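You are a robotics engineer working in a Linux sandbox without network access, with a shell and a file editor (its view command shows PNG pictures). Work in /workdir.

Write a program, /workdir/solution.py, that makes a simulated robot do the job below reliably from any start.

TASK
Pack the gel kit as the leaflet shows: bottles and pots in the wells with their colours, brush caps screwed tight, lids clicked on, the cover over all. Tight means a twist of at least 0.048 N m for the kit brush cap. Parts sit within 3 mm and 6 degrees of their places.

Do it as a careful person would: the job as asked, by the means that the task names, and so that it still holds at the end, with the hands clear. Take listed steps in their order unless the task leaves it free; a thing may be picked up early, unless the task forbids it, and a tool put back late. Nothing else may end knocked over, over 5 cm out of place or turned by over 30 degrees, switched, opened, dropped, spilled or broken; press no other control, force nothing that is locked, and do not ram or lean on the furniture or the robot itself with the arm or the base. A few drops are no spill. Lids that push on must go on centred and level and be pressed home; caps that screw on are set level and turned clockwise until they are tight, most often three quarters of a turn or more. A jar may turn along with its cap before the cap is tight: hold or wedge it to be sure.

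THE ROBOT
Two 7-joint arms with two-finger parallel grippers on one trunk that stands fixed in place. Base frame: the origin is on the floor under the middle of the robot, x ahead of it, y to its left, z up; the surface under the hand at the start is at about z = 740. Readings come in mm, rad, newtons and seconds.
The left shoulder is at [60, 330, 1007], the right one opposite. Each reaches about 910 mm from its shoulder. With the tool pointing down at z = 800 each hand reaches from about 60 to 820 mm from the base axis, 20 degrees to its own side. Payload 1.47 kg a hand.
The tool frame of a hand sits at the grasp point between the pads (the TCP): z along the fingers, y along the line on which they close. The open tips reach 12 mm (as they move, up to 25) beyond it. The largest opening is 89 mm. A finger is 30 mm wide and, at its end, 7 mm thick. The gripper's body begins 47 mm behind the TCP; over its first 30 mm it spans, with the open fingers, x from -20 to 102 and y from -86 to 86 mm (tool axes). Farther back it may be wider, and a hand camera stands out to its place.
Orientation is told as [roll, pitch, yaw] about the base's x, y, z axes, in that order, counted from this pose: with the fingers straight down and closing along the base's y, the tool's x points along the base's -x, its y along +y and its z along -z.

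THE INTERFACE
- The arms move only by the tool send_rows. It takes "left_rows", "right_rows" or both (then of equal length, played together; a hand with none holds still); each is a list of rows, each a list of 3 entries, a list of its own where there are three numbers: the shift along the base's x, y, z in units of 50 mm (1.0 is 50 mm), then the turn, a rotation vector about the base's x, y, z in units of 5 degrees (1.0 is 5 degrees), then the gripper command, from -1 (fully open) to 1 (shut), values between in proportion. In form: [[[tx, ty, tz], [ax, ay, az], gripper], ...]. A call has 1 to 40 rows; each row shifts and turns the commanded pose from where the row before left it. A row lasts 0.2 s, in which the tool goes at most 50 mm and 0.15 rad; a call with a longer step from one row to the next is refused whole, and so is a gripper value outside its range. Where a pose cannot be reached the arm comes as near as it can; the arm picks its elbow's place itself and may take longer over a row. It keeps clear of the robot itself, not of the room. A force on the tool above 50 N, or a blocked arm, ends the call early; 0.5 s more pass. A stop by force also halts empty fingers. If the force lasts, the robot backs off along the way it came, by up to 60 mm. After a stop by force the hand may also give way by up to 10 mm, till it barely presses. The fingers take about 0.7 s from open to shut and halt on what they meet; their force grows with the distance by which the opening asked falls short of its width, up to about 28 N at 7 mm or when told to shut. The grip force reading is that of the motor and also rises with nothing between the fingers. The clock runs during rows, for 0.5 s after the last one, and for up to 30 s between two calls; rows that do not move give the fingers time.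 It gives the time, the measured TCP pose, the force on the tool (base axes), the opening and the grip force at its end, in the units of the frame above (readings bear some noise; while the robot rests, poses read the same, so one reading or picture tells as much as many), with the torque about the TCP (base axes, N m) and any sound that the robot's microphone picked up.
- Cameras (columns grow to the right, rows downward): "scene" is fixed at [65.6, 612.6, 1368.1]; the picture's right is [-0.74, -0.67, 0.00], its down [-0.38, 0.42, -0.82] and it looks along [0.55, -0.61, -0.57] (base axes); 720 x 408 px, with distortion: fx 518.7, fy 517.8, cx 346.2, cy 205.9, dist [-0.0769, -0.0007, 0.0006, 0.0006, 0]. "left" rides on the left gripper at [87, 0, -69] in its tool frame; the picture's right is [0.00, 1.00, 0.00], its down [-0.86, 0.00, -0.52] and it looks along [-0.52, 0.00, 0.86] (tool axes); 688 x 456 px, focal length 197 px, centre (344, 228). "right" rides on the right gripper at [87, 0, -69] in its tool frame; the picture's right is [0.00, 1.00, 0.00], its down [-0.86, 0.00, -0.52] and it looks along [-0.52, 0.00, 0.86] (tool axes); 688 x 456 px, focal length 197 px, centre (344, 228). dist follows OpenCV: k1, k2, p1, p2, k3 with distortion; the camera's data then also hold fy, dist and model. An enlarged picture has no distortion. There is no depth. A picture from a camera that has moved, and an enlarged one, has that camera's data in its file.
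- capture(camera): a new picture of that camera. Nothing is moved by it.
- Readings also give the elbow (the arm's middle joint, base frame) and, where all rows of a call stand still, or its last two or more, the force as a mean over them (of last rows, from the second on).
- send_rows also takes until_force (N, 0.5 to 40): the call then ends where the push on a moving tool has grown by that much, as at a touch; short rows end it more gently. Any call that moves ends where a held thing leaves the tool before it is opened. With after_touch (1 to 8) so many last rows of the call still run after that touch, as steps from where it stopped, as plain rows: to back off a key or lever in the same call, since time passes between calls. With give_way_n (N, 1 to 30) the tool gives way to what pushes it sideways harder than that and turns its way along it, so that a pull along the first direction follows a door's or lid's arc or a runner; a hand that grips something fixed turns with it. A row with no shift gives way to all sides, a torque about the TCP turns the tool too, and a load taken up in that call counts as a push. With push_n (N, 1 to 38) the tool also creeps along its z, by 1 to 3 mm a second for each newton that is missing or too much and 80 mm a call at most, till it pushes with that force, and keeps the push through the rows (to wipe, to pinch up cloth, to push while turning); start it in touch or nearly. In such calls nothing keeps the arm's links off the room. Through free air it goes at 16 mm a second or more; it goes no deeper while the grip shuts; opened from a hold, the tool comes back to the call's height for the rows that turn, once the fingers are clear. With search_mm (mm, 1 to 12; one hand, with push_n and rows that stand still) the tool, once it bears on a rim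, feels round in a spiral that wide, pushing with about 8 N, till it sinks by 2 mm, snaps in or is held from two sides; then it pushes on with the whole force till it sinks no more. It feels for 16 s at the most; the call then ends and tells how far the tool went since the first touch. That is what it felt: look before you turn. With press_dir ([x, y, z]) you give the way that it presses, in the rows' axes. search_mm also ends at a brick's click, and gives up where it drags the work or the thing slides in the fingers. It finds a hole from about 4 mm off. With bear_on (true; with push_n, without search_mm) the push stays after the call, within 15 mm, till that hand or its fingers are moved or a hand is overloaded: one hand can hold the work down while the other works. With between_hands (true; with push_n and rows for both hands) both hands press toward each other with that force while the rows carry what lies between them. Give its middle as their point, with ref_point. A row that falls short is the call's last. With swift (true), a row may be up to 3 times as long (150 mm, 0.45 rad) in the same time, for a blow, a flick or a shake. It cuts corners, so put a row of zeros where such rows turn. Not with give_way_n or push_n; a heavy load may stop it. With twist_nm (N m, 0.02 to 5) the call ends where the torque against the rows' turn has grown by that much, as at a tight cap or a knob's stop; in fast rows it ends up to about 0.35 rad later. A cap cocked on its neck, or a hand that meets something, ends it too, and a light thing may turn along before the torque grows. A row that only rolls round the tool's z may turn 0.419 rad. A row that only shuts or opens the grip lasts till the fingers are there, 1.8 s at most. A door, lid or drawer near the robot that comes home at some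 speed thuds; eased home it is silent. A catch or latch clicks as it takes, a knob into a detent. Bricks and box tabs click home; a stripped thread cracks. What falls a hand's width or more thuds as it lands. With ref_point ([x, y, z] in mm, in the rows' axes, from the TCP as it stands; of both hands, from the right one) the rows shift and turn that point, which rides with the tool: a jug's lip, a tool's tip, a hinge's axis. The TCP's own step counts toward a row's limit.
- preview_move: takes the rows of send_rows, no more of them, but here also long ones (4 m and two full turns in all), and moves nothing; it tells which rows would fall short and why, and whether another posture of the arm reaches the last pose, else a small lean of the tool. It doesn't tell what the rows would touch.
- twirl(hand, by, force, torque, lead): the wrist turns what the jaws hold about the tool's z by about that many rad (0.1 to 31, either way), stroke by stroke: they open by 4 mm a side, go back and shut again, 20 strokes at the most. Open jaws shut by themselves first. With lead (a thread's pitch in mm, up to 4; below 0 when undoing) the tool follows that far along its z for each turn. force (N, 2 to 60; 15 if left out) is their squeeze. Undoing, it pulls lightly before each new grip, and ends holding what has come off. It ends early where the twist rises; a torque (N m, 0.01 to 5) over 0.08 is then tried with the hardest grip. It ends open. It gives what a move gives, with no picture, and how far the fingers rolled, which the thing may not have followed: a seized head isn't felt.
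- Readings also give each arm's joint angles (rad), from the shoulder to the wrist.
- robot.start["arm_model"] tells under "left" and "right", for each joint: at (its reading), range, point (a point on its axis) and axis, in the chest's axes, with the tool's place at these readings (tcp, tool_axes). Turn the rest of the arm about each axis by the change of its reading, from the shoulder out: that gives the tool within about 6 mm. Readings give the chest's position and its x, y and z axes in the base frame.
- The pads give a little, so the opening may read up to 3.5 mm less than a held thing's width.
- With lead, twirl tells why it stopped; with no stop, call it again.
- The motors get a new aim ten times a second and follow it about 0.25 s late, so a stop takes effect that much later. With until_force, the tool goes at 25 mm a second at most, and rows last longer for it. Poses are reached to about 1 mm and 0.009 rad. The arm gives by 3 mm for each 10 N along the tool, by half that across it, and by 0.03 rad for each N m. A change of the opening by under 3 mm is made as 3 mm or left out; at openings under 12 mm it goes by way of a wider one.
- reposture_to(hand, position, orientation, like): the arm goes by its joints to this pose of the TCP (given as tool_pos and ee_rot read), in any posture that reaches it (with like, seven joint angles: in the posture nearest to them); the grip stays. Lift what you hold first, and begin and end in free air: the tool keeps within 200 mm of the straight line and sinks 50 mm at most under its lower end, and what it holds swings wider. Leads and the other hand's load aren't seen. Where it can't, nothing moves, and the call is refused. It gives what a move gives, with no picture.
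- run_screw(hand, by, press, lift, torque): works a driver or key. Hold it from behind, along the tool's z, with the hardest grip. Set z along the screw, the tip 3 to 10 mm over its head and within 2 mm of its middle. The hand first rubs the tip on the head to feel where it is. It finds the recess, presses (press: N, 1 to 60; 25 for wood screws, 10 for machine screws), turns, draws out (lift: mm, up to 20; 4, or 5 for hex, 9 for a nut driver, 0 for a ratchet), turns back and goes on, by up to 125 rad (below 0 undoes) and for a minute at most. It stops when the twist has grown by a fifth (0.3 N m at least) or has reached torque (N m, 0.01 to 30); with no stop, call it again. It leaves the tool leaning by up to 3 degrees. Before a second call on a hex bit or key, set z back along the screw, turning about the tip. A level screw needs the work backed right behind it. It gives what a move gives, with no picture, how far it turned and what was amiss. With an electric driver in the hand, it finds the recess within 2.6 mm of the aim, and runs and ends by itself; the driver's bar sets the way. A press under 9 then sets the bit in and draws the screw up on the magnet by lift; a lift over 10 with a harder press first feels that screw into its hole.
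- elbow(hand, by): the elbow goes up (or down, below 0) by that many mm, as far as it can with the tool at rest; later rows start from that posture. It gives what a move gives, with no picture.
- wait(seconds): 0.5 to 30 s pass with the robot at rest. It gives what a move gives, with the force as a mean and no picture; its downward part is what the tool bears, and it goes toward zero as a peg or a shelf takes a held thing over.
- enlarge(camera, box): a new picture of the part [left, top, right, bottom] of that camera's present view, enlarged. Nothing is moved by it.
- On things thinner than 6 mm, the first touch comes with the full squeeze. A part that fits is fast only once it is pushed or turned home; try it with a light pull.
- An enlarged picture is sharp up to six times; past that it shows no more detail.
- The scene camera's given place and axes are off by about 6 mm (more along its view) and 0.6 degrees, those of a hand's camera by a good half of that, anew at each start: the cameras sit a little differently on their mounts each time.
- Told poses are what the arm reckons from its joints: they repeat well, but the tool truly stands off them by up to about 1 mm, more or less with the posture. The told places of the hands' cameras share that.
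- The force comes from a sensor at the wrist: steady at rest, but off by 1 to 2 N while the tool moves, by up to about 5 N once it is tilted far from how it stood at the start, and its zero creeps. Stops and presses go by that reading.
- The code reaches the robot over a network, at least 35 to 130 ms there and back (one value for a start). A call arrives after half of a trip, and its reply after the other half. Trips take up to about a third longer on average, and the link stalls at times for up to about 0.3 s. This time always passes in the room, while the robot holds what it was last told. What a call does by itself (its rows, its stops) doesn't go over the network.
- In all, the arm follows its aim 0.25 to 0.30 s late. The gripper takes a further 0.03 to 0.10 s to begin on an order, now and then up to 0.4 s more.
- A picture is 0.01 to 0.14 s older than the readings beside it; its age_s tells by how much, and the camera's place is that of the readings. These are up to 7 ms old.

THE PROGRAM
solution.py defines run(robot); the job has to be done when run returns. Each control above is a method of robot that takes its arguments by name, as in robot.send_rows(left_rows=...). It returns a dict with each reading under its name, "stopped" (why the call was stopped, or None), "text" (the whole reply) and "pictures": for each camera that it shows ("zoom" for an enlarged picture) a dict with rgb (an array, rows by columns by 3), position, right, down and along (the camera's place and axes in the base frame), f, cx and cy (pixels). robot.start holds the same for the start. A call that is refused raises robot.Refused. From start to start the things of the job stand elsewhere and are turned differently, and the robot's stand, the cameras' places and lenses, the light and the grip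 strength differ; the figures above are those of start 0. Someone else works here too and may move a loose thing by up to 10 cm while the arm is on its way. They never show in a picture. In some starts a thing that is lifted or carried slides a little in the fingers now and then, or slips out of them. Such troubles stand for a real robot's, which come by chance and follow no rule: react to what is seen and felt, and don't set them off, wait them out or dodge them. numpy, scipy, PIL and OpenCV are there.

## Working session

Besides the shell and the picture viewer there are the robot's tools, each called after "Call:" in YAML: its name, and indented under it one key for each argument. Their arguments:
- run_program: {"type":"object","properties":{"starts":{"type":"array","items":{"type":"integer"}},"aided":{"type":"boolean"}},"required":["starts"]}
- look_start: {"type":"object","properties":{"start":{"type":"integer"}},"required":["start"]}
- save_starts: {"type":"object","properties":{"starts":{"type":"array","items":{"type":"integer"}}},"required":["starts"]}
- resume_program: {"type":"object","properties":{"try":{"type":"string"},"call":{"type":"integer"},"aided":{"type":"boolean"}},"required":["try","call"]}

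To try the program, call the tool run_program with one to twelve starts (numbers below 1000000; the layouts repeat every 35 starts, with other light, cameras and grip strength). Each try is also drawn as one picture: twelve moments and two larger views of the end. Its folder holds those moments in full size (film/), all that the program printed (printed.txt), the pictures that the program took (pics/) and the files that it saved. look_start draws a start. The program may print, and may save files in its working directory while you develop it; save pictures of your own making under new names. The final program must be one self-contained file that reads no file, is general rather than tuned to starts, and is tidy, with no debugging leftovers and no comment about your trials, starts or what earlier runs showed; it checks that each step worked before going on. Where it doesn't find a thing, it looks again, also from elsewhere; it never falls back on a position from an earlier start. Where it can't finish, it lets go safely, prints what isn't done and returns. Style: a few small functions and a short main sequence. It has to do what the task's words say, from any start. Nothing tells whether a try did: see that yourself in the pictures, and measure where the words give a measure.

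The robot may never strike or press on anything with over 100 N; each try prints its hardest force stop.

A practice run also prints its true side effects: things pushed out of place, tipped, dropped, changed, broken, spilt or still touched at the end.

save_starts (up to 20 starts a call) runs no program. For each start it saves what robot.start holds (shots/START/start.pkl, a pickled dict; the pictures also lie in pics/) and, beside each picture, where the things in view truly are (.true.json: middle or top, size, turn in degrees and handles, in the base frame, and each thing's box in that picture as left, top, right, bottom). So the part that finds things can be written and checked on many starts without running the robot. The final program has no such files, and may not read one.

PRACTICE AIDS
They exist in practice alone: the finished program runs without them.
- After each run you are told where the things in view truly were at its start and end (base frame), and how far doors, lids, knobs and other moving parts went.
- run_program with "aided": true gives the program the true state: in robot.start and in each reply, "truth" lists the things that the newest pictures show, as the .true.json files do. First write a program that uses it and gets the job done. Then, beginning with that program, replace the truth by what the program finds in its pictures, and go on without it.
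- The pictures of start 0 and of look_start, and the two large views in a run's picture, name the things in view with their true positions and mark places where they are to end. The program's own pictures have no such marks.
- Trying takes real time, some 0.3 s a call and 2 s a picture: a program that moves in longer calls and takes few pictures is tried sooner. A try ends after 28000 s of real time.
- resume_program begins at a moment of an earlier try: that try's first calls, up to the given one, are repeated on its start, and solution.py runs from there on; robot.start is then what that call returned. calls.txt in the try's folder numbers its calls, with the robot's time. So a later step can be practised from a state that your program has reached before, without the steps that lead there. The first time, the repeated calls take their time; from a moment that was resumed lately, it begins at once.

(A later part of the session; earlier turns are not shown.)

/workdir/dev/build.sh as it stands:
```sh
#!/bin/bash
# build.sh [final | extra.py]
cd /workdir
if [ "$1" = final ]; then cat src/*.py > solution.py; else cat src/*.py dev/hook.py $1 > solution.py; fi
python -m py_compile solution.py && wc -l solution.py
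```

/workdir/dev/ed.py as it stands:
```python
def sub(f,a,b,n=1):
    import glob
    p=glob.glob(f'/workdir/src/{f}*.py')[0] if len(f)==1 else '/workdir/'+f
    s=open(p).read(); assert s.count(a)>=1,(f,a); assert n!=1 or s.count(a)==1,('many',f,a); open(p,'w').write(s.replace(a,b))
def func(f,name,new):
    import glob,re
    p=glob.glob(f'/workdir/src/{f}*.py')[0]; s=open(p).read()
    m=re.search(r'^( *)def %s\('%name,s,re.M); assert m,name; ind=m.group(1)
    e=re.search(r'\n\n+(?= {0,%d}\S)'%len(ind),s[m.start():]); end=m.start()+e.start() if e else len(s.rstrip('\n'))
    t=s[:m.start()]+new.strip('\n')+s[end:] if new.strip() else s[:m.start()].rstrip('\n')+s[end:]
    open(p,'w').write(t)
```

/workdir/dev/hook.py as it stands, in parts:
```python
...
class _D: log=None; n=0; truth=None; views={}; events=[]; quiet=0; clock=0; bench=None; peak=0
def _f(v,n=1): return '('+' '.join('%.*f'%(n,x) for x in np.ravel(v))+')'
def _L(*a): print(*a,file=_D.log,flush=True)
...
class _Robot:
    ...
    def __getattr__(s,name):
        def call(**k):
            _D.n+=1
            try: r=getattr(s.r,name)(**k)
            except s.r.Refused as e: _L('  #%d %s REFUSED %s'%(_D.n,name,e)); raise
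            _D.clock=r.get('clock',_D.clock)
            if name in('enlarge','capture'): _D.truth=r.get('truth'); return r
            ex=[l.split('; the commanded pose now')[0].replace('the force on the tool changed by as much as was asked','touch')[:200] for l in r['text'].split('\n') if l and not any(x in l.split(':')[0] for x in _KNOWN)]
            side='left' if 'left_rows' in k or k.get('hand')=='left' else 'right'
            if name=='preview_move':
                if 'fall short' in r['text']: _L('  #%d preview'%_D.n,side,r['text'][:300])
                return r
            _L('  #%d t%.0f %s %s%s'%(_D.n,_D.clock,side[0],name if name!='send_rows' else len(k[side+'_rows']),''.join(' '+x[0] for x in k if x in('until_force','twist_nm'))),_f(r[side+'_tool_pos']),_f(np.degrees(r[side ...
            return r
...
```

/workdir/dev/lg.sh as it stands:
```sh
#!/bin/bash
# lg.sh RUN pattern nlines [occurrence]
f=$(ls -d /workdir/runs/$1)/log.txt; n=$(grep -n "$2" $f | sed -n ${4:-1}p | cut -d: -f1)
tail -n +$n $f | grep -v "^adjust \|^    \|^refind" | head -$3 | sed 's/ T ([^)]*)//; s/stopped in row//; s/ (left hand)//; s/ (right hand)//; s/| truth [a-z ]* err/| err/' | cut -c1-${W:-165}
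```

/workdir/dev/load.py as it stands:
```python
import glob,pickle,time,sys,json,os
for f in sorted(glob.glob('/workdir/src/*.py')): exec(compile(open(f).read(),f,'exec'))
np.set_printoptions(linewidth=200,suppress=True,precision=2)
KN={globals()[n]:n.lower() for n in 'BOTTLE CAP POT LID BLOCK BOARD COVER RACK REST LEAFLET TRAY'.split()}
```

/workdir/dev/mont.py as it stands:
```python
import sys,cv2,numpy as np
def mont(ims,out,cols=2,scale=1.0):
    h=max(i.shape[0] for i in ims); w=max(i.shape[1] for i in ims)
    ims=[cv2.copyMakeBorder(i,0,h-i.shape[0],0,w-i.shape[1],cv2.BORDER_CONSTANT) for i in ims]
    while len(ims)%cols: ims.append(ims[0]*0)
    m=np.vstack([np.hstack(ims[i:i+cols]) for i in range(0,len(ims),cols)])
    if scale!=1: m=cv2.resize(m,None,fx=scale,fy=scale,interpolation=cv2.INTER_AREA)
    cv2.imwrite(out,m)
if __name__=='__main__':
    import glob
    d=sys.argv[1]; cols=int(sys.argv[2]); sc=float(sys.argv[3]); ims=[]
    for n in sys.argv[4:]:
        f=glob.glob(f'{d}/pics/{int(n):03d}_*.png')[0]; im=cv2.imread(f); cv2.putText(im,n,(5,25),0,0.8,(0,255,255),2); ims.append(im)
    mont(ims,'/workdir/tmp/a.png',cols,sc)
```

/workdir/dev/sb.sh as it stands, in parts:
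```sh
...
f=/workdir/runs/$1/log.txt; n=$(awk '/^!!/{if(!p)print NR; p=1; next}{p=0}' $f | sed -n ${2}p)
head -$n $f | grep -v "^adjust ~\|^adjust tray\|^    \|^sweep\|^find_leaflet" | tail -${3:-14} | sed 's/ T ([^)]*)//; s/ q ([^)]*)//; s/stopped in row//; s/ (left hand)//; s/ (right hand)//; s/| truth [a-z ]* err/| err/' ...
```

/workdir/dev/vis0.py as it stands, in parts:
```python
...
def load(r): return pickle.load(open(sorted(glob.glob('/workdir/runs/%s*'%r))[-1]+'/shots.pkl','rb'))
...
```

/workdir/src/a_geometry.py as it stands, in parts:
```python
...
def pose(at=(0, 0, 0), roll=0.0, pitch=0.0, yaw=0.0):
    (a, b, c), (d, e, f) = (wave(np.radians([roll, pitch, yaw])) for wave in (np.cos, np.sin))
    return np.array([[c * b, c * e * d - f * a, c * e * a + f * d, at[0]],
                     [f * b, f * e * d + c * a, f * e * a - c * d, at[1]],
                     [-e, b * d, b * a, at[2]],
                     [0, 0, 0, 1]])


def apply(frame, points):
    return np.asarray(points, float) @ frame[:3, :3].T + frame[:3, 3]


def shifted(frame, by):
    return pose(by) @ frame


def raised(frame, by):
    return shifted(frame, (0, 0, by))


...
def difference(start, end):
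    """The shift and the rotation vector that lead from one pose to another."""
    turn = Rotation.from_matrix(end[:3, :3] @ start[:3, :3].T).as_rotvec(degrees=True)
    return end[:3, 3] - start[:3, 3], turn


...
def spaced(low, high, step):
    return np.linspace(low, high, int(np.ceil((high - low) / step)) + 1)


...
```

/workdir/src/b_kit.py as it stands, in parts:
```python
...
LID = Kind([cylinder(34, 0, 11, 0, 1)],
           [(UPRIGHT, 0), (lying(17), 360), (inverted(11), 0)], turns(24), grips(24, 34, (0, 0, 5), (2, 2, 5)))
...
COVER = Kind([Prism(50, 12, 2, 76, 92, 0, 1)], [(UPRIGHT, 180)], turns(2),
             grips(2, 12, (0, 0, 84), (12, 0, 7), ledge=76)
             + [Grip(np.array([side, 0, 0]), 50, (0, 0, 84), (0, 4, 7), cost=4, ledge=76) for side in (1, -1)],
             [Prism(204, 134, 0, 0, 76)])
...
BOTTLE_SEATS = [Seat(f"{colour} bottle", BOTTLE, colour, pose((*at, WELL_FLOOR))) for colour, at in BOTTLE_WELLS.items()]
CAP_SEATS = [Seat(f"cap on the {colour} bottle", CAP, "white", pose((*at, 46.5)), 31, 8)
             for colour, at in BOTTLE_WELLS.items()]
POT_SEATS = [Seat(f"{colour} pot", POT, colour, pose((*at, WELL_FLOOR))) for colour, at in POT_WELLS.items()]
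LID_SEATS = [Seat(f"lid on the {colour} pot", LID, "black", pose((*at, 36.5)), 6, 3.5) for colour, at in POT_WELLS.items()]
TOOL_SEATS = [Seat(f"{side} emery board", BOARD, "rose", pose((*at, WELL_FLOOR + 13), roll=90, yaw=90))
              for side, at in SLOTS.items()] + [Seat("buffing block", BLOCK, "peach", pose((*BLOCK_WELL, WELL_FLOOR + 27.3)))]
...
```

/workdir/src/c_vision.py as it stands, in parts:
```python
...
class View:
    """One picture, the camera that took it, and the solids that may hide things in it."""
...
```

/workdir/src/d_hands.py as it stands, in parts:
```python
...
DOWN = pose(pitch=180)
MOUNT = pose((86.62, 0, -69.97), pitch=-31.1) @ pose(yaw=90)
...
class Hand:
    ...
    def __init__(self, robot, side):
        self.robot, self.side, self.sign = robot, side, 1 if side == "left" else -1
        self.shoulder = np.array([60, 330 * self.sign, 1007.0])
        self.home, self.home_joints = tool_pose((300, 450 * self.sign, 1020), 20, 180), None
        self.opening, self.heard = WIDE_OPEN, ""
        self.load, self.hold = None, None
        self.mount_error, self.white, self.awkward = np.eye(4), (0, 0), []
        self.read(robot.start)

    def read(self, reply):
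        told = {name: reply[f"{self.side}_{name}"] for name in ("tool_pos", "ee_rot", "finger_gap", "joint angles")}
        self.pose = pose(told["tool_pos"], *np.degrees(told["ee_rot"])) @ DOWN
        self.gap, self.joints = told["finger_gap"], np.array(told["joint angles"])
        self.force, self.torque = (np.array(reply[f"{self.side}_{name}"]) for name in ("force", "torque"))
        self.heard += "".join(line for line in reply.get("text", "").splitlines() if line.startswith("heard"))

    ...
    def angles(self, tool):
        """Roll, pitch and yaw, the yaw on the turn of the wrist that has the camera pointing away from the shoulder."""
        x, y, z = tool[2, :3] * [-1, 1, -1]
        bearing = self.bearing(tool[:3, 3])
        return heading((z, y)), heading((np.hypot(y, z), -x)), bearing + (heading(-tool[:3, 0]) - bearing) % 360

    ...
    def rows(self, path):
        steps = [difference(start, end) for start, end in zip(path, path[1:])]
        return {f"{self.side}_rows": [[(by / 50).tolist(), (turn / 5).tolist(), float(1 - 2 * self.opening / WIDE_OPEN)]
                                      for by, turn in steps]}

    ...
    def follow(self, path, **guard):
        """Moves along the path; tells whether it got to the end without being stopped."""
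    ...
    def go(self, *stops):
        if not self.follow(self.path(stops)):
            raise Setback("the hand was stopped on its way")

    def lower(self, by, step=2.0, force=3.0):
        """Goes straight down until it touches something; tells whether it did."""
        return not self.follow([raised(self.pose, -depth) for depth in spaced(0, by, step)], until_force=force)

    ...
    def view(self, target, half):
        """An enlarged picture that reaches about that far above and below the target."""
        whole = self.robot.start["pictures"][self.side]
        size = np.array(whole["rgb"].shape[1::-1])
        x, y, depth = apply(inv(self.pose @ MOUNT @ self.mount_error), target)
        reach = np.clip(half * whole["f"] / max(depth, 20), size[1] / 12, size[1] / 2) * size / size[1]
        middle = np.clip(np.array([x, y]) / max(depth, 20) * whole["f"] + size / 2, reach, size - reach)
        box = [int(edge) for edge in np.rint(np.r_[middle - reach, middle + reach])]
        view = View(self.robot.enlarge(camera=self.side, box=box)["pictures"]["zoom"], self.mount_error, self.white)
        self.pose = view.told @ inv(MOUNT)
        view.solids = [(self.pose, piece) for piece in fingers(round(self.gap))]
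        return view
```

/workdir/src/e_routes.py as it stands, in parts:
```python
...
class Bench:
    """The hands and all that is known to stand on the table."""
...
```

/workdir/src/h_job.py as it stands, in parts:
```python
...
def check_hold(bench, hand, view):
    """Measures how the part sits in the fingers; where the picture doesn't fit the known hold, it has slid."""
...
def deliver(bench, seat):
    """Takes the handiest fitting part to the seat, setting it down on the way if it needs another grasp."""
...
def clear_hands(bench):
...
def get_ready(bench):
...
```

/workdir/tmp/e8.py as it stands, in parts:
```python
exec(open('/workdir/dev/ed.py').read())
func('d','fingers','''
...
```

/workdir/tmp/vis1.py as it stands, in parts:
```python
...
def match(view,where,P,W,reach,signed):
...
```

```bash
cd /workdir; head -30 runs/016_start11/calls.txt | cut -c1-150; sed -n 215,222p runs/016_start11/calls.txt | cut -c1-150
cat > tmp/x3.py <<'E'
_seen=set(); _ins=insert
def _search(hand,push=10,wide=4,n=2):
    r=hand.robot.send_rows(**hand.rows([hand.pose]*(n+1)),push_n=push,search_mm=wide,press_dir=[0,0,-1]); hand.read(r); return r
def insert(hand,seat,height):
    key=seat.kind,round(hand.angles(hand.pose)[1]/50)
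    if key not in _seen and seat.depth and seat.kind is not COVER:
        _seen.add(key); top=hand.pose
        for off in [(0,0),(1.5,0),(0,-2),(-2.5,2)]:
            hand.go(shifted(top,(*off,0))); hand.lower(height+6,step=1.5); a=hand.pose
            _search(hand,8 if seat.kind is LID else 10)
            _L('EXP',seat.name,off,'height',height,'touch',_f(a[:3,3]-top[:3,3]),'end',_f(hand.pose[:3,3]-top[:3,3]),'F',_f(hand.force))
            hand.go(raised(hand.pose,top[2,3]-hand.pose[2,3]))
            v=hand.view((hand.pose@hand.hold)[:3,3],55); h=hand.hold; check_hold(_D.bench,hand,v); hand.hold=h
        hand.go(top)
    return _ins(hand,seat,height)
def _main(robot):
    bench=Bench(robot); get_ready(bench)
    for seat in BOTTLE_SEATS[:2]+CAP_SEATS[:2]+POT_SEATS[:1]+LID_SEATS[:1]+TOOL_SEATS:
        try: deliver(bench,seat)
        except Setback as e: print(seat.name,e); clear_hands(bench)
    clear_hands(bench)
E
sed -i 's/\[:200\] for l in/[:330] for l in/' dev/hook.py; dev/build.sh tmp/x3.py
```

```text
1 4.6 s send_rows
2 8.0 s send_rows
3 12.6 s send_rows
4 16.0 s send_rows
5 16.1 s preview_move
6 20.4 s send_rows
7 20.4 s enlarge
8 20.7 s preview_move
9 23.5 s send_rows
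10 23.5 s enlarge
11 23.6 s preview_move
12 27.4 s send_rows
13 27.4 s enlarge
14 27.5 s preview_move
15 29.7 s send_rows
16 29.8 s enlarge
17 34.1 s send_rows
18 34.1 s preview_move
19 38.3 s send_rows
20 38.4 s enlarge
21 38.6 s preview_move
22 41.6 s send_rows
23 41.7 s enlarge
24 41.8 s preview_move
25 44.2 s send_rows
26 44.3 s enlarge
27 44.4 s preview_move
28 48.1 s send_rows
29 48.2 s enlarge
30 53.8 s send_rows
215 327.2 s send_rows
216 327.2 s enlarge
217 328.1 s send_rows
218 328.2 s enlarge
219 329.0 s send_rows
220 334.7 s send_rows
221 335.7 s send_rows
222 336.7 s send_rows
1471 solution.py
```

Call:
run_program:
  starts: [0,1]
  aided: true

```text
start 0: the program ran to its end; ended at 925 s after 462 calls; force stops 0; side effects: none; picture: runs/017_start0/film.png
truly, at the start (base frame, mm): red kit bottle middle [585.0, 329.0, 760.0], turned 0.0 degrees; pink kit bottle middle [539.0, 182.0, 760.0], turned -94.0 degrees; purple kit bottle middle [424.0, 214.0, 760.0], turned 140.0 degrees; teal kit bottle middle [426.0, 274.0, 760.0], turned -95.0 degrees; gold glitter pot middle [680.0, -462.0, 755.0], turned -138.0 degrees; silver glitter pot middle [434.0, -205.0, 755.0], turned 15.0 degrees; blue glitter pot middle [591.0, -265.0, 755.0], turned -81.0 degrees; buffing block middle [629.0, -339.0, 768.0], turned 86.0 degrees; mini emery board middle [506.0, 73.0, 757.0], turned -103.0 degrees; mini emery board middle [483.0, -29.0, 757.0], turned -103.0 degrees; clear kit cover middle [705.0, 276.0, 786.0], turned 101.0 degrees; kit brush cap middle [453.0, -394.0, 748.0], turned -172.0 degrees; kit brush cap middle [512.0, -217.0, 749.0], turned 120.0 degrees; kit brush cap middle [558.0, -423.0, 749.0], turned -44.0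 degrees; kit brush cap middle [584.0, -179.0, 749.0], turned -155.0 degrees; pot lid middle [745.0, -85.0, 745.0], turned 34.0 degrees
truly, at the end (base frame, mm): red kit bottle middle [500.0, 249.0, 760.0], turned -89.0 degrees; pink kit bottle middle [576.0, 176.0, 760.0], turned -90.0 degrees; purple kit bottle middle [424.0, 214.0, 760.0], turned 140.0 degrees; teal kit bottle middle [426.0, 274.0, 760.0], turned -95.0 degrees; gold glitter pot middle [501.0, -151.0, 755.0], turned -100.0 degrees; silver glitter pot middle [434.0, -205.0, 755.0], turned 15.0 degrees; blue glitter pot middle [591.0, -265.0, 755.0], turned -81.0 degrees; buffing block middle [527.0, -225.0, 768.0], turned 90.0 degrees; mini emery board middle [581.0, -38.0, 779.0], turned -89.0 degrees; mini emery board middle [579.0, 57.0, 779.0], turned -89.0 degrees; clear kit cover middle [740.0, 348.0, 786.0], turned 102.0 degrees; kit brush cap middle [453.0, -394.0, 748.0], turned -172.0 degrees; kit brush cap middle [449.0, 149.0, 749.0], turned -90.0 degrees; kit brush cap middle [558.0, -423.0, 749.0], turned -44.0 degrees; kit brush cap middle [584.0, -179.0, 749.0], turned -155.0 degrees; pot lid middle [745.0, -85.0, 745.0], turned 34.0 degrees
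red bottle the part does not go in
pink bottle the part does not go in
cap on the red bottle the tray is not where it was seen
cap on the pink bottle the part does not go in
gold pot the tray is not where it was seen
lid on the gold pot the tray is not where it was seen
left emery board the tray is not where it was seen
right emery board the tray is not where it was seen
buffing block the tray is not where it was seen
clock 925 wall 816 cpu 39 calls 462

start 1: the program ran to its end; ended at 591 s after 348 calls; force stops 0; side effects: none; picture: runs/017_start1/film.png
truly, at the start (base frame, mm): red kit bottle middle [607.0, 150.0, 760.0], turned -150.0 degrees; pink kit bottle middle [521.0, 307.0, 760.0], turned 67.0 degrees; purple kit bottle middle [525.0, 31.0, 760.0], turned 79.0 degrees; teal kit bottle middle [412.0, 102.0, 760.0], turned -101.0 degrees; gold glitter pot middle [449.0, -171.0, 755.0], turned 134.0 degrees; silver glitter pot middle [582.0, -208.0, 755.0], turned 37.0 degrees; blue glitter pot middle [606.0, -275.0, 755.0], turned -92.0 degrees; buffing block middle [632.0, -393.0, 768.0], turned 82.0 degrees; mini emery board middle [471.0, 132.0, 757.0], turned -90.0 degrees; mini emery board middle [471.0, 28.0, 757.0], turned -90.0 degrees; clear kit cover middle [680.0, 409.0, 786.0], turned -11.0 degrees; kit brush cap middle [784.0, -5.0, 749.0], turned -97.0 degrees; kit brush cap middle [481.0, -89.0, 749.0], turned 172.0 degrees; kit brush cap middle [522.0, -307.0, 749.0], turned -163.0 degrees; kit brush cap middle [766.0, -50.0, 749.0], turned -71.0 degrees; pot lid middle [747.0, -402.0, 745.0], turned -109.0 degrees
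truly, at the end (base frame, mm): red kit bottle middle [550.0, 174.0, 760.0], turned -90.0 degrees; pink kit bottle middle [549.0, 249.0, 760.0], turned -89.0 degrees; purple kit bottle middle [525.0, 31.0, 760.0], turned 79.0 degrees; teal kit bottle middle [412.0, 102.0, 760.0], turned -101.0 degrees; gold glitter pot middle [627.0, 72.0, 781.0], turned 149.0 degrees; silver glitter pot middle [582.0, -208.0, 755.0], turned 37.0 degrees; blue glitter pot middle [606.0, -275.0, 755.0], turned -92.0 degrees; buffing block middle [602.0, -351.0, 768.0], turned 90.0 degrees; mini emery board middle [472.0, 132.0, 757.0], turned -90.0 degrees; mini emery board middle [656.0, 198.0, 753.0], turned 0.0 degrees; clear kit cover middle [680.0, 409.0, 786.0], turned -11.0 degrees; kit brush cap middle [784.0, -5.0, 749.0], turned -97.0 degrees; kit brush cap middle [440.0, -75.0, 748.0], turned 90.0 degrees; kit brush cap middle [522.0, -307.0, 749.0], turned -163.0 degrees; kit brush cap middle [766.0, -50.0, 749.0], turned -71.0 degrees; pot lid middle [747.0, -402.0, 745.0], turned -109.0 degrees
red bottle the part does not go in
pink bottle the tray is not where it was seen
cap on the red bottle the tray is not where it was seen
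cap on the pink bottle the tray is not where it was seen
gold pot the tray is not where it was seen
lid on the gold pot the tray is not where it was seen
left emery board the tray is not where it was seen
right emery board the tray is not where it was seen
buffing block the tray is not where it was seen
clock 591 wall 488 cpu 40 calls 348
```

```bash
cd /workdir; W=420 dev/lg.sh 017_start0 "^insert\|^check_tray" 32
```

```text
check_tray (630.2 -0.5 740.1) y0.1 t0.0
  #87 t139 l 1 (670.8 72.6 814.9) (0.2 0.4 90.2) F (0.1 0.0 -0.3) gap 25.9 q (-52 73 -44)
  #88 view l (671.19 71.98 814.88) (0.2 0.4 90.2) bend 0.87 slack 59
check_hold (0.34 0.10 43.11) at (670.9 71.4 771.8) y0.2 t0.6 | err (0.1 0.5 -0.2) yaw -88.0 tilt 0
check_tray (630.5 -0.4 740.0) y0.1 t0.0
  #89 t140 l 1 (670.1 72.5 814.8) (0.1 -0.3 90.3) F (-0.1 0.1 -0.2) gap 25.9 q (-52 74 -43)
  #90 view l (670.38 71.70 814.73) (0.2 -0.4 90.2) bend 0.87 slack 58
check_hold (0.43 0.08 42.99) at (670.2 71.6 771.7) y0.2 t0.4 | err (0.3 0.5 -0.3) yaw -88.0 tilt 0
check_tray (630.5 -0.4 739.9) y0.1 t0.0
  #91 t141 l 1 (669.5 72.1 814.4) (-0.2 0.0 90.2) F (-0.2 0.0 -0.3) gap 25.9 q (-53 73 -43)
  #92 t142 l 1 (669.6 72.2 814.3) (-0.2 0.0 90.2) F (-0.2 0.0 -0.1) gap 25.9 q (-53 73 -43)
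  #93 t146 l 18 u (670.0 72.6 795.4) (-0.2 0.0 90.2) F (-0.1 -0.1 0.2) gap 25.9 q (-54 72 -43)  16: touch
  #94 t157 l 2 (663.6 78.4 795.0) (-0.4 0.7 87.2) F (-4.8 -6.9 8.8) gap 25.9 q (-55 70 -45) the left tool went since the first touch: [-6.6, 5.8, -0.1]
EXP red bottle (0, 0) height 19.6 touch (0.5 0.5 -19.0) end (-5.9 6.3 -19.4) F (-4.8 -6.9 8.8)
  #95 t158 l 1 (665.0 84.6 807.4) (-0.3 0.3 87.1) F (-0.7 -3.2 -0.2) gap 25.9 q (-55 72 -45)
  #96 view l (665.49 84.18 807.35) (-0.3 0.3 87.1) bend 0.83 slack 71
check_hold (0.77 -0.09 42.86) at (665.7 83.2 764.5) y-2.9 t0.6 | err (0.7 0.4 -0.5) yaw -92.0 tilt 0
  #97 t159 l 1 (671.9 75.3 815.1) (-0.3 -0.5 90.4) F (0.0 0.2 -0.1) gap 25.9 q (-54 74 -43)
  #98 t161 l 18 u (671.8 74.5 809.2) (-0.4 -0.4 90.4) F (0.3 0.1 0.4) gap 25.9 q (-55 74 -43)  8: touch
  #99 t178 l 2 (672.5 73.5 809.1) (-0.8 -0.3 89.9) F (1.1 2.2 8.4) gap 25.9 q (-56 74 -42) the left tool went since the first touch: [0.4, -0.9, 0.0]
EXP red bottle (1.5, 0) height 19.6 touch (2.3 2.4 -5.2) end (3.0 1.4 -5.3) F (1.1 2.2 8.4)
  #100 t179 l 1 (670.1 71.3 809.3) (0.0 -0.4 90.6) F (0.0 0.0 0.2) gap 25.9 q (-56 75 -42)
  #101 view l (670.34 70.92 809.55) (0.0 -0.4 90.6) bend 0.86 slack 59
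check_hold (0.54 -0.15 42.98) at (670.5 70.7 766.6) y0.6 t0.2 | err (0.5 0.6 0.6) yaw -88.0 tilt 1
  #102 t180 l 1 (669.4 71.8 813.2) (-0.3 0.1 90.1) F (0.0 0.2 -0.5) gap 25.9 q (-56 74 -42)
  #103 t182 l 18 u (669.8 70.9 809.1) (-0.4 0.1 90.1) F (0.2 -0.1 0.4) gap 25.9 q (-56 74 -42)  7: touch
  #104 t193 l 2 (676.3 81.7 808.9) (-0.4 0.3 90.2) F (-2.0 1.6 7.3) gap 25.9 q (-57 74 -43) the left tool went since the first touch: [6.7, 10.7, 0.0]
EXP red bottle (0, -2) height 19.6 touch (0.3 -1.2 -5.3) end (6.8 9.6 -5.5) F (-2.0 1.6 7.3)
  #105 t194 l 1 (676.1 81.7 809.0) (-0.4 0.1 90.2) F (0.0 0.3 0.8) gap 25.9 q (-57 74 -43)
  #106 view l (676.52 81.19 808.96) (-0.4 0.1 90.2) bend 0.85 slack 60
check_hold (0.52 -0.13 42.91) at (677.0 80.6 766.1) y0.2 t0.5 | err (0.8 -0.3 0.1) yaw -89.0 tilt 0
  #107 t195 l 1 (666.4 74.7 814.7) (-0.4 0.1 90.2) F (-0.1 0.0 -0.5) gap 25.9 q (-56 74 -41)
```

```bash
cd /workdir; cat tmp/h1.py tmp/h2.py; python - <<'E'
import pickle,numpy as np
np.set_printoptions(precision=1,suppress=True)
d=pickle.load(open('tmp/hold.pkl','rb'))
import collections
print(collections.Counter(x[3] for x in d))
for x in d:
    if x[3] in('board','block') and x[2]==0: print(x[0],x[1],x[3],x[5][:3,3],x[6])
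E
```

```text
exec(open('/workdir/dev/tr.py').read())
NAME={'bottle':'kit bottle','cap':'brush cap','pot':'glitter pot','lid':'pot lid','block':'block','board':'emery board','cover':'cover'}
def mid(kind,T): return apply(T,(kind.skin.min(0)+kind.skin.max(0))/2)
def carries(r):
    ids=sorted(r.meta); out=[]
    for a,i in zip(ids,ids[1:]):
        m=r.meta[i]
        if m['load']:
            if not r.meta[a]['load']: out.append([m['hold'],[]])
            out[-1][1].append(i)
    return out
def truth_of(m,T):
    kind=NK[m['load']]; c=[t for t in m['truth'] or [] if NAME[m['load']] in t['name']]
    t=min(c,key=lambda t:norm(mid(kind,T)-t['centre']),default=None)
    return t if t and norm(mid(kind,T)-t['centre'])<20 else None
if sys.argv[0].endswith('h1.py'):
  allv=[]
  for d in sorted(sum((glob.glob('/workdir/runs/'+a) for a in sys.argv[1:]),[])):
    if not os.path.exists(d+'/trace.pkl'): continue
    r=Run(d.split('/')[-1])
    for hold,ids in carries(r):
        m=r.meta[ids[0]]; T=m['tool']@hold; t=truth_of(m,T)
        if not t: continue
        e=m['tool'][:3,:3].T@(t['centre']-mid(NK[m['load']],T)); tilt=np.degrees(np.arccos(abs(T[2,1 if m['load']=='board' else 2]))); allv.append(e)
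        if norm(e)>2.2 or abs(tilt-t['tilt'])>2.5: print(d.split('/')[-1],ids,m['load'],'tool-frame err',e.round(1),'tilt',t['tilt'],'expected',tilt.round(),'pitch',np.degrees(np.arccos(-m['tool'][2,2])).round())
  print(len(allv),np.mean(allv,0),np.std(allv,0))
exec(open('/workdir/tmp/h1.py').read())
ims=[]
for a in sys.argv[1:]:
    name,i=a.split(':'); r=Run(name); i=int(i); v=r.view(i); m=r.meta[i]; im=canvas(v,1.4); draw(im,v,NK[m['load']],m['tool']@m['hold']); ims.append(im)
mont(ims,'/workdir/tmp/a.png',3,0.62)
Counter({'cap': 94, 'bottle': 92, 'lid': 65, 'pot': 51, 'board': 34, 'block': 10, 'cover': 4})
013_start0 576 board [-0.  0. 30.] [ 7.2  0.  -0.7]
013_start0 668 board [ 0.  0. 30.] [5.9 0.4 0.9]
013_start17 649 board [ 0. -0. 30.] [6.8 1.3 0.3]
013_start17 743 board [ 0. -0. 30.] [1.3 0.2 3.4]
015_start0 79 board [-0. -0. 30.] [-0.  -0.5  0.8]
015_start0 99 board [ 0.  0. 30.] [-1.  -0.7  1.2]
015_start0 117 block [ 0.   0.  15.3] [1.  0.6 0.6]
015_start8 79 board [ 0.  0. 30.] [0.7 0.8 1.2]
015_start8 101 board [ 0.  0. 30.] [0.9 0.6 1. ]
015_start8 123 block [ 0.  -0.  15.3] [ 1.1 -0.9  0.1]
016_start10 569 board [ 0.  0. 30.] [0.8 0.3 0.4]
016_start10 591 board [-0.  0. 30.] [-0.1  0.9 -0.2]
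016_start11 1193 board [-0.  0. 30.] [-0.2 -1.9  0.8]
016_start11 1243 board [ 0.  0. 30.] [ 3.7 -1.  -3.7]
016_start11 1267 block [-0.  -0.  15.3] [ 2.9 -0.6 -0.4]
016_start3 1250 board [ 0.  0. 30.] [-0.6  0.1  0.7]
016_start3 1269 board [ 0.  0. 30.] [ 1.7 -0.9  0.5]
016_start3 1375 board [ 0.  0. 29.] [-0.5  0.   4.6]
016_start3 1477 block [ 0.   0.  15.3] [0.4 0.5 0.5]
016_start5 613 board [-0.  0. 30.] [ 1.3 -1.1  0.8]
016_start5 631 board [-0. -0. 30.] [ 2.4 -1.5  0.2]
016_start5 649 block [ 0.  -0.  15.3] [-0.6 -2.1  0. ]
```

```bash
cd /workdir; python tmp/h2.py 013_start0:576 016_start3:1375 016_start5:631 016_start11:1267 016_start11:216 016_start11:262
```

```text
(no output)
```

View /workdir/tmp/a.png

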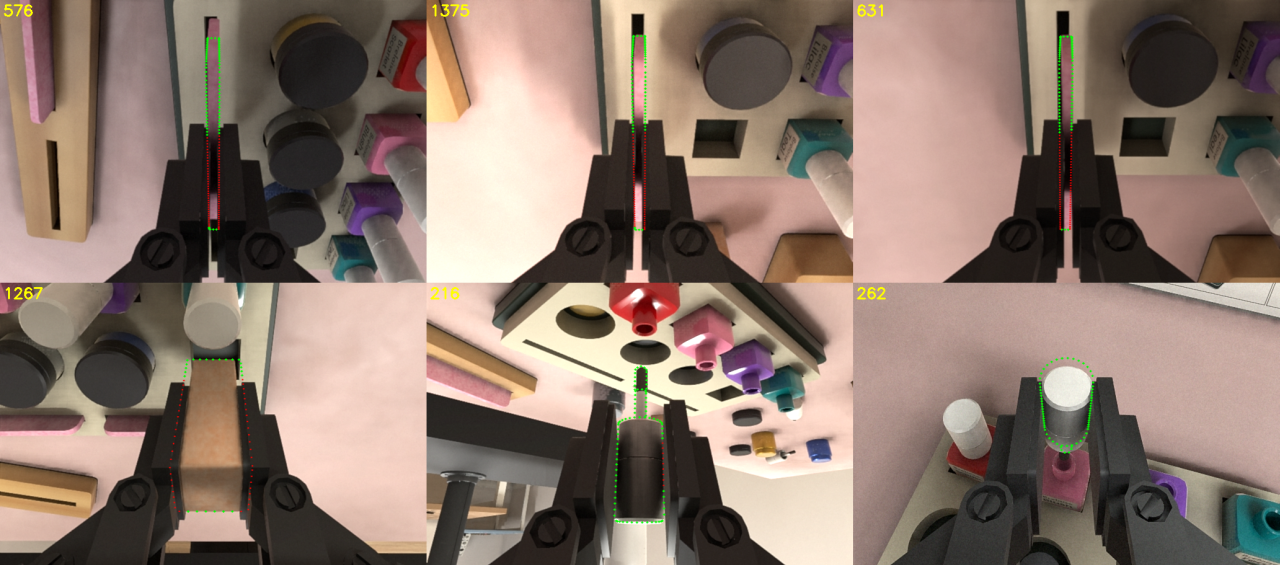

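```bash
cd /workdir; n=$(grep -n "==== cap on the teal" runs/016_start11/log.txt | head -1 | cut -d: -f1); tail -n +$n runs/016_start11/log.txt | grep -v "^adjust \|^    \|^refind" | awk '/^insert/{c++} c>=2' | head -22 | sed 's/ q ([^)]*)//; s/stopped in row//; s/ (left hand)//; s/ (right hand)//; s/| truth [a-z ]* err/| err/' | cut -c1-190; echo; grep -h "confirm white cap" runs/016_start11/log.txt | tail -8 | cut -c1-150;  grep -h "confirm white cap" runs/016_start[389]/log.txt | awk '$6+0>780' | sed 's/| truth [a-z ]* err/| err/' | cut -c18-120 | grep -v "tilt [01]$"
```

```text
insert 
  #486 t881 r 28 u (592.3 27.8 815.7) (-0.1 71.7 179.5) F (-0.8 0.3 1.1) T (-0.010 -0.030 -0.030) gap 16.7  24: touch
  #487 t882 r 1 (592.3 27.7 815.6) (0.0 71.7 179.5) F (-0.6 0.2 0.3) T (-0.010 0.000 -0.020) gap 25.7
  #488 t883 r 2 (591.6 27.7 870.7) (0.0 71.6 179.6) F (-0.4 -0.1 0.0) T (0.000 -0.030 0.020) gap 25.7
  #489 view r (593.03 27.87 871.34) (0.0 71.5 179.7) bend 0.66 slack 234
confirm white cap (621.5 28.4 786.5) y-0.0 t0.0 | err (1.5 1.5 19.0) yaw -89.0 tilt 0
screw 
  #490 t889 r 23 (297.4 -450.8 1019.6) (-0.3 20.5 179.9) F (-0.5 0.0 -0.1) T (-0.010 -0.080 0.000) gap 25.7
  #491 t893 r reposture_to (299.8 -449.6 1019.7) (0.0 20.1 -179.8) F (-0.4 0.0 0.1) T (-0.010 -0.050 0.010) gap 25.7
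  #493 t898 l 22 (620.9 28.5 862.6) (-0.2 -0.2 -148.3) F (0.3 0.3 0.4) T (-0.060 0.050 0.000) gap 88.8
  #494 t899 l 1 (621.1 28.8 862.5) (-0.2 -0.2 -148.3) F (0.5 0.2 0.4) T (-0.030 0.070 0.000) gap 28.9
  #495 view l (620.32 28.05 862.72) (-0.2 -0.3 211.8) bend 0.88 slack 78
confirm white cap (617.6 26.9 786.5) y-2.0 t0.0 | err (-2.5 -0.1 19.0) yaw -89.0 tilt 0
  #496 t900 l 1 (617.5 27.9 862.1) (0.0 0.3 -148.3) F (0.3 0.4 0.7) T (-0.060 0.050 0.000) gap 28.9
  #497 t902 l 9 u (617.5 26.9 826.8) (0.0 0.3 -148.3) F (0.3 -0.1 0.6) T (-0.010 0.050 0.010) gap 28.9
  #498 t904 l 1 (617.5 26.9 826.9) (0.0 0.3 -148.3) F (0.1 0.0 0.7) T (-0.030 0.020 0.010) gap 17.3
  #499 t909 l 24 t (618.3 28.1 826.8) (0.1 0.4 91.8) F (0.3 0.2 0.5) T (-0.040 0.050 0.010) gap 17.3
  #500 t910 l 1 (618.3 28.0 826.7) (0.1 0.4 91.8) F (0.0 0.0 0.4) T (-0.020 0.010 0.010) gap 29.2
  #501 t914 l 18 (617.8 24.9 827.0) (0.1 0.0 -148.5) F (0.6 0.3 0.4) T (-0.060 0.090 0.020) gap 29.2
  #502 t915 l 1 (617.8 26.0 826.9) (0.1 0.0 -148.5) F (0.8 0.1 0.6) T (-0.020 0.130 0.010) gap 17.3
  #503 t921 l 24 t (617.9 25.9 827.3) (-0.2 0.4 91.7) F (0.1 0.1 0.5) T (-0.030 0.010 0.010) gap 17.3
  #504 t922 l 1 (617.8 26.0 826.9) (-0.1 0.1 91.7) F (0.4 0.0 0.8) T (0.010 0.060 0.000) gap 29.2

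confirm white cap (618.0 26.1 786.5) y-5.9 t0.0 | truth teal kit bottle err (-2.0 -0.8 19.0) yaw -90.0 tilt 0
confirm white cap (619.3 27.1 786.5) y-0.0 t0.0 | truth teal kit bottle err (-0.8 0.2 19.0) yaw -90.0 tilt 0
confirm white cap (616.1 25.1 786.5) y4.0 t0.0 | truth teal kit bottle err (-4.0 -1.8 19.0) yaw -90.0 tilt 0
confirm white cap (587.3 -49.2 748.6) y49.7 t90.0 | truth kit brush cap err (-2.8 -1.7 -0.3) yaw 139.0 tilt 90
confirm white cap (532.4 274.2 748.6) y0.0 t90.0 | truth kit brush cap err (-2.1 -0.8 0.7) yaw 90.0 tilt 90
confirm white cap (532.5 274.2 748.6) y0.0 t90.0 | truth kit brush cap err (-2.0 -0.7 0.7) yaw 90.0 tilt 90
confirm white cap (618.7 24.8 786.5) y1.0 t0.0 | truth kit brush cap err (-1.4 -2.1 0.0) yaw 64.0 tilt 0
confirm white cap (617.6 25.3 786.5) y7.3 t0.0 | truth kit brush cap err (-2.5 -1.7 -0.0) yaw 64.0 tilt 0
 (722.5 72.4 786.5) y-0.8 t0.0 | err (3.4 -1.5 -5.0) yaw -150.0 tilt 8
 (715.7 72.1 786.5) y-7.6 t0.0 | err (-3.4 -1.8 -5.0) yaw -150.0 tilt 8
 (721.0 71.2 786.5) y96.8 t0.0 | err (1.0 0.1 -5.0) yaw -106.0 tilt 8
```

```bash
cd /workdir; cat > tmp/m1.py <<'E'
exec(open('/workdir/dev/tr.py').read())
import re
for s in range(4):
    st=pickle.load(open(f'shots/{s}/start.pkl','rb'))
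    for side in('left','right'):
        T=pose(st[side+'_tool_pos'],*np.degrees(st[side+'_ee_rot']))@DOWN; v=View(st['pictures'][side]); print(s,side,*difference(MOUNT,inv(T)@v.told))
for name in ['016_start11','016_start3','016_start5']:
    last={}; res={'l':[],'r':[]}
    for l in open(f'runs/{name}/log.txt'):
        m=re.match(r'  #\d+ t\d+ (\w) \S+( \w)? \((\S+) (\S+) (\S+)\) \((\S+) (\S+) (\S+)\)',l)
        if m: last[m[1]]=pose(list(map(float,m.group(3,4,5))),*map(float,m.group(6,7,8)))@DOWN
        m=re.match(r'  #\d+ view (\w) \((\S+) (\S+) (\S+)\) \((\S+) (\S+) (\S+)\)',l)
        if m:
            C=pose(list(map(float,m.group(2,3,4))),*map(float,m.group(5,6,7)))@DOWN; T=last[m[1]]
            res[m[1]].append(np.r_[apply(inv(T),C[:3,3]),C[:3,3]-T[:3,3],difference(np.eye(4),inv(T)@C)[1]])
    for k,a in res.items(): a=np.array(a); print(name,k,len(a),'mean',a.mean(0),'std',a.std(0))
E
python tmp/m1.py
```

```text
0 left [-0.22 -0.6  -0.03] [-0.01  0.    0.05]
0 right [-0.22  1.   -0.13] [ 0.01 -0.01  0.07]
1 left [-0.22  0.63 -0.43] [-0.08 -0.01  0.05]
1 right [ 0.78 -0.34 -0.33] [-0.1   0.   -0.06]
2 left [ 0.78  0.1  -0.23] [ 0.11 -0.04 -0.04]
2 right [-0.56 -0.89 -0.3 ] [-0.04 -0.04 -0.01]
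3 left [-0.02 -0.57 -0.03] [-0.03  0.01 -0.09]
3 right [-0.62  0.77 -0.23] [-0.04 -0.01  0.01]
016_start11 l 163 mean [-0.29  0.56 -0.28 -0.54 -0.59  0.26 -0.02 -0.1  -0.03] std [0.47 0.27 0.22 0.21 0.18 0.2  0.06 0.07 0.05]
016_start11 r 106 mean [ 0.84  0.29 -0.07  0.92 -0.02  0.33  0.01 -0.13 -0.04] std [0.32 0.26 0.36 0.22 0.2  0.21 0.05 0.05 0.05]
016_start3 l 151 mean [ 0.35  0.7  -0.16  0.17 -0.82  0.24  0.01 -0.05 -0.03] std [0.34 0.33 0.33 0.19 0.22 0.35 0.04 0.06 0.05]
016_start3 r 171 mean [ 0.79 -0.47 -0.    0.83  0.73  0.35  0.01 -0.04 -0.04] std [0.57 0.49 0.43 0.25 0.29 0.35 0.05 0.06 0.05]
016_start5 l 107 mean [-0.51 -0.1  -0.27 -0.51  0.36  0.19  0.01 -0.04  0.08] std [0.2  0.33 0.19 0.17 0.19 0.18 0.05 0.05 0.04]
016_start5 r 172 mean [ 0.28  0.61 -0.1   0.39 -0.74  0.22  0.02 -0.03  0.08] std [0.51 0.27 0.3  0.22 0.18 0.22 0.05 0.05 0.04]
```

```bash
cd /workdir; cat > tmp/e9.py <<'E'
exec(open('dev/ed.py').read())
sub('d','''        self.mount_error, self.white, self.awkward = np.eye(4), (0, 0), []
''','''        self.mount_error, self.bias, self.white, self.awkward = np.eye(4), np.zeros(3), (0, 0), []
''')
sub('d','''pose(told["tool_pos"], *np''','''pose(told["tool_pos"] + self.bias, *np''')
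sub('d','''        self.pose = view.told @ inv(MOUNT)
''','''        self.bias += 0.4 * difference(self.pose, view.told @ inv(MOUNT))[0]
        self.pose = view.told @ inv(MOUNT)
''')
E
python tmp/e9.py
cat > tmp/x3.py <<'E'
_seen=set(); _lu=line_up
def ease(hand,rest,force,n=8):
    out=[]
    for _ in range(n):
        x,y,push=hand.force-rest; out.append(_f([x,y,push]))
        if push>force: break
        hand.follow([hand.pose,shifted(hand.pose,(0.2*x,0.2*y,-0.7))])
    return push,out
def line_up(bench,hand,seat,goal):
    key=seat.kind,round(hand.angles(hand.pose)[1]/50)
    if key not in _seen and seat.depth and seat.kind is not COVER:
        _seen.add(key)
        for off in [(0,0),(1.3,0),(0,-1.3),(0,2.5)]:
          for mode in ('ease','give'):
            height=_lu(bench,hand,seat,goal); top=hand.pose; n=_D.n
            hand.go(shifted(top,(*off,0))); rest=hand.force; z=top[2,3]
            if mode=='ease':
                hand.lower(height+6,step=1.2,force=2); a=hand.pose
                push,out=ease(hand,rest,4)
                if push<4: hand.lower(height+6-(z-hand.pose[2,3]),step=1.2,force=2); push,out=ease(hand,rest,4)
            else:
                hand.follow([raised(hand.pose,-d) for d in spaced(0,height+6,1.2)],until_force=4,give_way_n=1.5); a=hand.pose; out=[]; push=0
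            _L('EXP',seat.name,mode,off,'height',height,'touch',_f(a[:3,3]-top[:3,3]),'end',_f(hand.pose[:3,3]-top[:3,3]+[0,0,0.3*push]),'turn',_f(difference(top,hand.pose)[1]),'F',_f(hand.force-rest),'calls',_D.n-n)
            hand.go(raised(hand.pose,top[2,3]-hand.pose[2,3]+1)); hand.go(top)
    return _lu(bench,hand,seat,goal)
def _main(robot):
    bench=Bench(robot); get_ready(bench)
    for seat in BOTTLE_SEATS[:1]+CAP_SEATS[:1]+POT_SEATS[:1]+LID_SEATS[:1]+TOOL_SEATS[1:]:
        try: deliver(bench,seat)
        except Setback as e: print(seat.name,e); clear_hands(bench)
    clear_hands(bench)
E
dev/build.sh tmp/x3.py
```

```text
1482 solution.py
```

Call:
run_program:
  starts: [0,1]
  aided: true

```text
start 0: the program ran to its end; ended at 857 s after 736 calls; force stops 0; side effects: none; picture: runs/018_start0/film.png
truly, at the start (base frame, mm): red kit bottle middle [585.0, 329.0, 760.0], turned 0.0 degrees; pink kit bottle middle [539.0, 182.0, 760.0], turned -94.0 degrees; purple kit bottle middle [424.0, 214.0, 760.0], turned 140.0 degrees; teal kit bottle middle [426.0, 274.0, 760.0], turned -95.0 degrees; gold glitter pot middle [680.0, -462.0, 755.0], turned -138.0 degrees; silver glitter pot middle [434.0, -205.0, 755.0], turned 15.0 degrees; blue glitter pot middle [591.0, -265.0, 755.0], turned -81.0 degrees; buffing block middle [629.0, -339.0, 768.0], turned 86.0 degrees; mini emery board middle [506.0, 73.0, 757.0], turned -103.0 degrees; mini emery board middle [483.0, -29.0, 757.0], turned -103.0 degrees; clear kit cover middle [705.0, 276.0, 786.0], turned 101.0 degrees; kit brush cap middle [453.0, -394.0, 748.0], turned -172.0 degrees; kit brush cap middle [512.0, -217.0, 749.0], turned 120.0 degrees; kit brush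 cap middle [558.0, -423.0, 749.0], turned -44.0 degrees; kit brush cap middle [584.0, -179.0, 749.0], turned -155.0 degrees; pot lid middle [745.0, -85.0, 745.0], turned 34.0 degrees
truly, at the end (base frame, mm): red kit bottle middle [668.0, 72.0, 772.0], turned -89.0 degrees; pink kit bottle middle [539.0, 182.0, 760.0], turned -94.0 degrees; purple kit bottle middle [424.0, 214.0, 760.0], turned 140.0 degrees; teal kit bottle middle [426.0, 274.0, 760.0], turned -95.0 degrees; gold glitter pot middle [623.0, 72.0, 767.0], turned -88.0 degrees; silver glitter pot middle [434.0, -205.0, 755.0], turned 15.0 degrees; blue glitter pot middle [591.0, -265.0, 755.0], turned -81.0 degrees; buffing block middle [624.0, -72.0, 779.0], turned 91.0 degrees; mini emery board middle [506.0, 73.0, 757.0], turned -103.0 degrees; mini emery board middle [582.0, -47.0, 771.0], turned -89.0 degrees; clear kit cover middle [705.0, 276.0, 786.0], turned 101.0 degrees; kit brush cap middle [453.0, -394.0, 748.0], turned -172.0 degrees; kit brush cap middle [668.0, 72.0, 791.0], turned -150.0 degrees; kit brush cap middle [558.0, -423.0, 749.0], turned -44.0 degrees; kit brush cap middle [584.0, -179.0, 749.0], turned -155.0 degrees; pot lid middle [745.0, -85.0, 745.0], turned 34.0 degrees
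clock 857 wall 847 cpu 39 calls 736

start 1: the program ran to its end; ended at 242 s after 150 calls; force stops 0; side effects: gk brush is still touched; picture: runs/018_start1/film.png
truly, at the start (base frame, mm): red kit bottle middle [607.0, 150.0, 760.0], turned -150.0 degrees; pink kit bottle middle [521.0, 307.0, 760.0], turned 67.0 degrees; purple kit bottle middle [525.0, 31.0, 760.0], turned 79.0 degrees; teal kit bottle middle [412.0, 102.0, 760.0], turned -101.0 degrees; gold glitter pot middle [449.0, -171.0, 755.0], turned 134.0 degrees; silver glitter pot middle [582.0, -208.0, 755.0], turned 37.0 degrees; blue glitter pot middle [606.0, -275.0, 755.0], turned -92.0 degrees; buffing block middle [632.0, -393.0, 768.0], turned 82.0 degrees; mini emery board middle [471.0, 132.0, 757.0], turned -90.0 degrees; mini emery board middle [471.0, 28.0, 757.0], turned -90.0 degrees; clear kit cover middle [680.0, 409.0, 786.0], turned -11.0 degrees; kit brush cap middle [784.0, -5.0, 749.0], turned -97.0 degrees; kit brush cap middle [481.0, -89.0, 749.0], turned 172.0 degrees; kit brush cap middle [522.0, -307.0, 749.0], turned -163.0 degrees; kit brush cap middle [766.0, -50.0, 749.0], turned -71.0 degrees; pot lid middle [747.0, -402.0, 745.0], turned -109.0 degrees
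truly, at the end (base frame, mm): red kit bottle middle [664.0, 135.0, 753.0], turned -105.0 degrees; pink kit bottle middle [521.0, 307.0, 760.0], turned 67.0 degrees; purple kit bottle middle [525.0, 31.0, 760.0], turned 79.0 degrees; teal kit bottle middle [412.0, 102.0, 760.0], turned -101.0 degrees; gold glitter pot middle [449.0, -171.0, 755.0], turned 134.0 degrees; silver glitter pot middle [582.0, -208.0, 755.0], turned 37.0 degrees; blue glitter pot middle [606.0, -275.0, 755.0], turned -92.0 degrees; buffing block middle [632.0, -393.0, 768.0], turned 82.0 degrees; mini emery board middle [471.0, 132.0, 757.0], turned -90.0 degrees; mini emery board middle [471.0, 28.0, 757.0], turned -90.0 degrees; clear kit cover middle [680.0, 409.0, 786.0], turned -11.0 degrees; kit brush cap middle [784.0, -5.0, 749.0], turned -97.0 degrees; kit brush cap middle [668.0, 72.0, 782.0], turned -142.0 degrees; kit brush cap middle [522.0, -307.0, 749.0], turned -163.0 degrees; kit brush cap middle [766.0, -50.0, 749.0], turned -71.0 degrees; pot lid middle [747.0, -402.0, 745.0], turned -109.0 degrees
red bottle the part slipped out of the fingers
ine 639, in lower
    return not self.follow([raised(self.pose, -depth) for depth in spaced(0, by, step)], until_force=force)
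                                                                   ~~~~~~^^^^^^^^^^^^^
  File "solution.py", line 72, in spaced
    return np.linspace(low, high, int(np.ceil((high - low) / step)) + 1)
           ~~~~~~~~~~~^^^^^^^^^^^^^^^^^^^^^^^^^^^^^^^^^^^^^^^^^^^^^^^^^^
    raise ValueError(
        f"Number of samples, {num}, must be non-negative."
    )
ValueError: Number of samples, -2, must be non-negative.

clock 242 wall 221 cpu 66 calls 150
```

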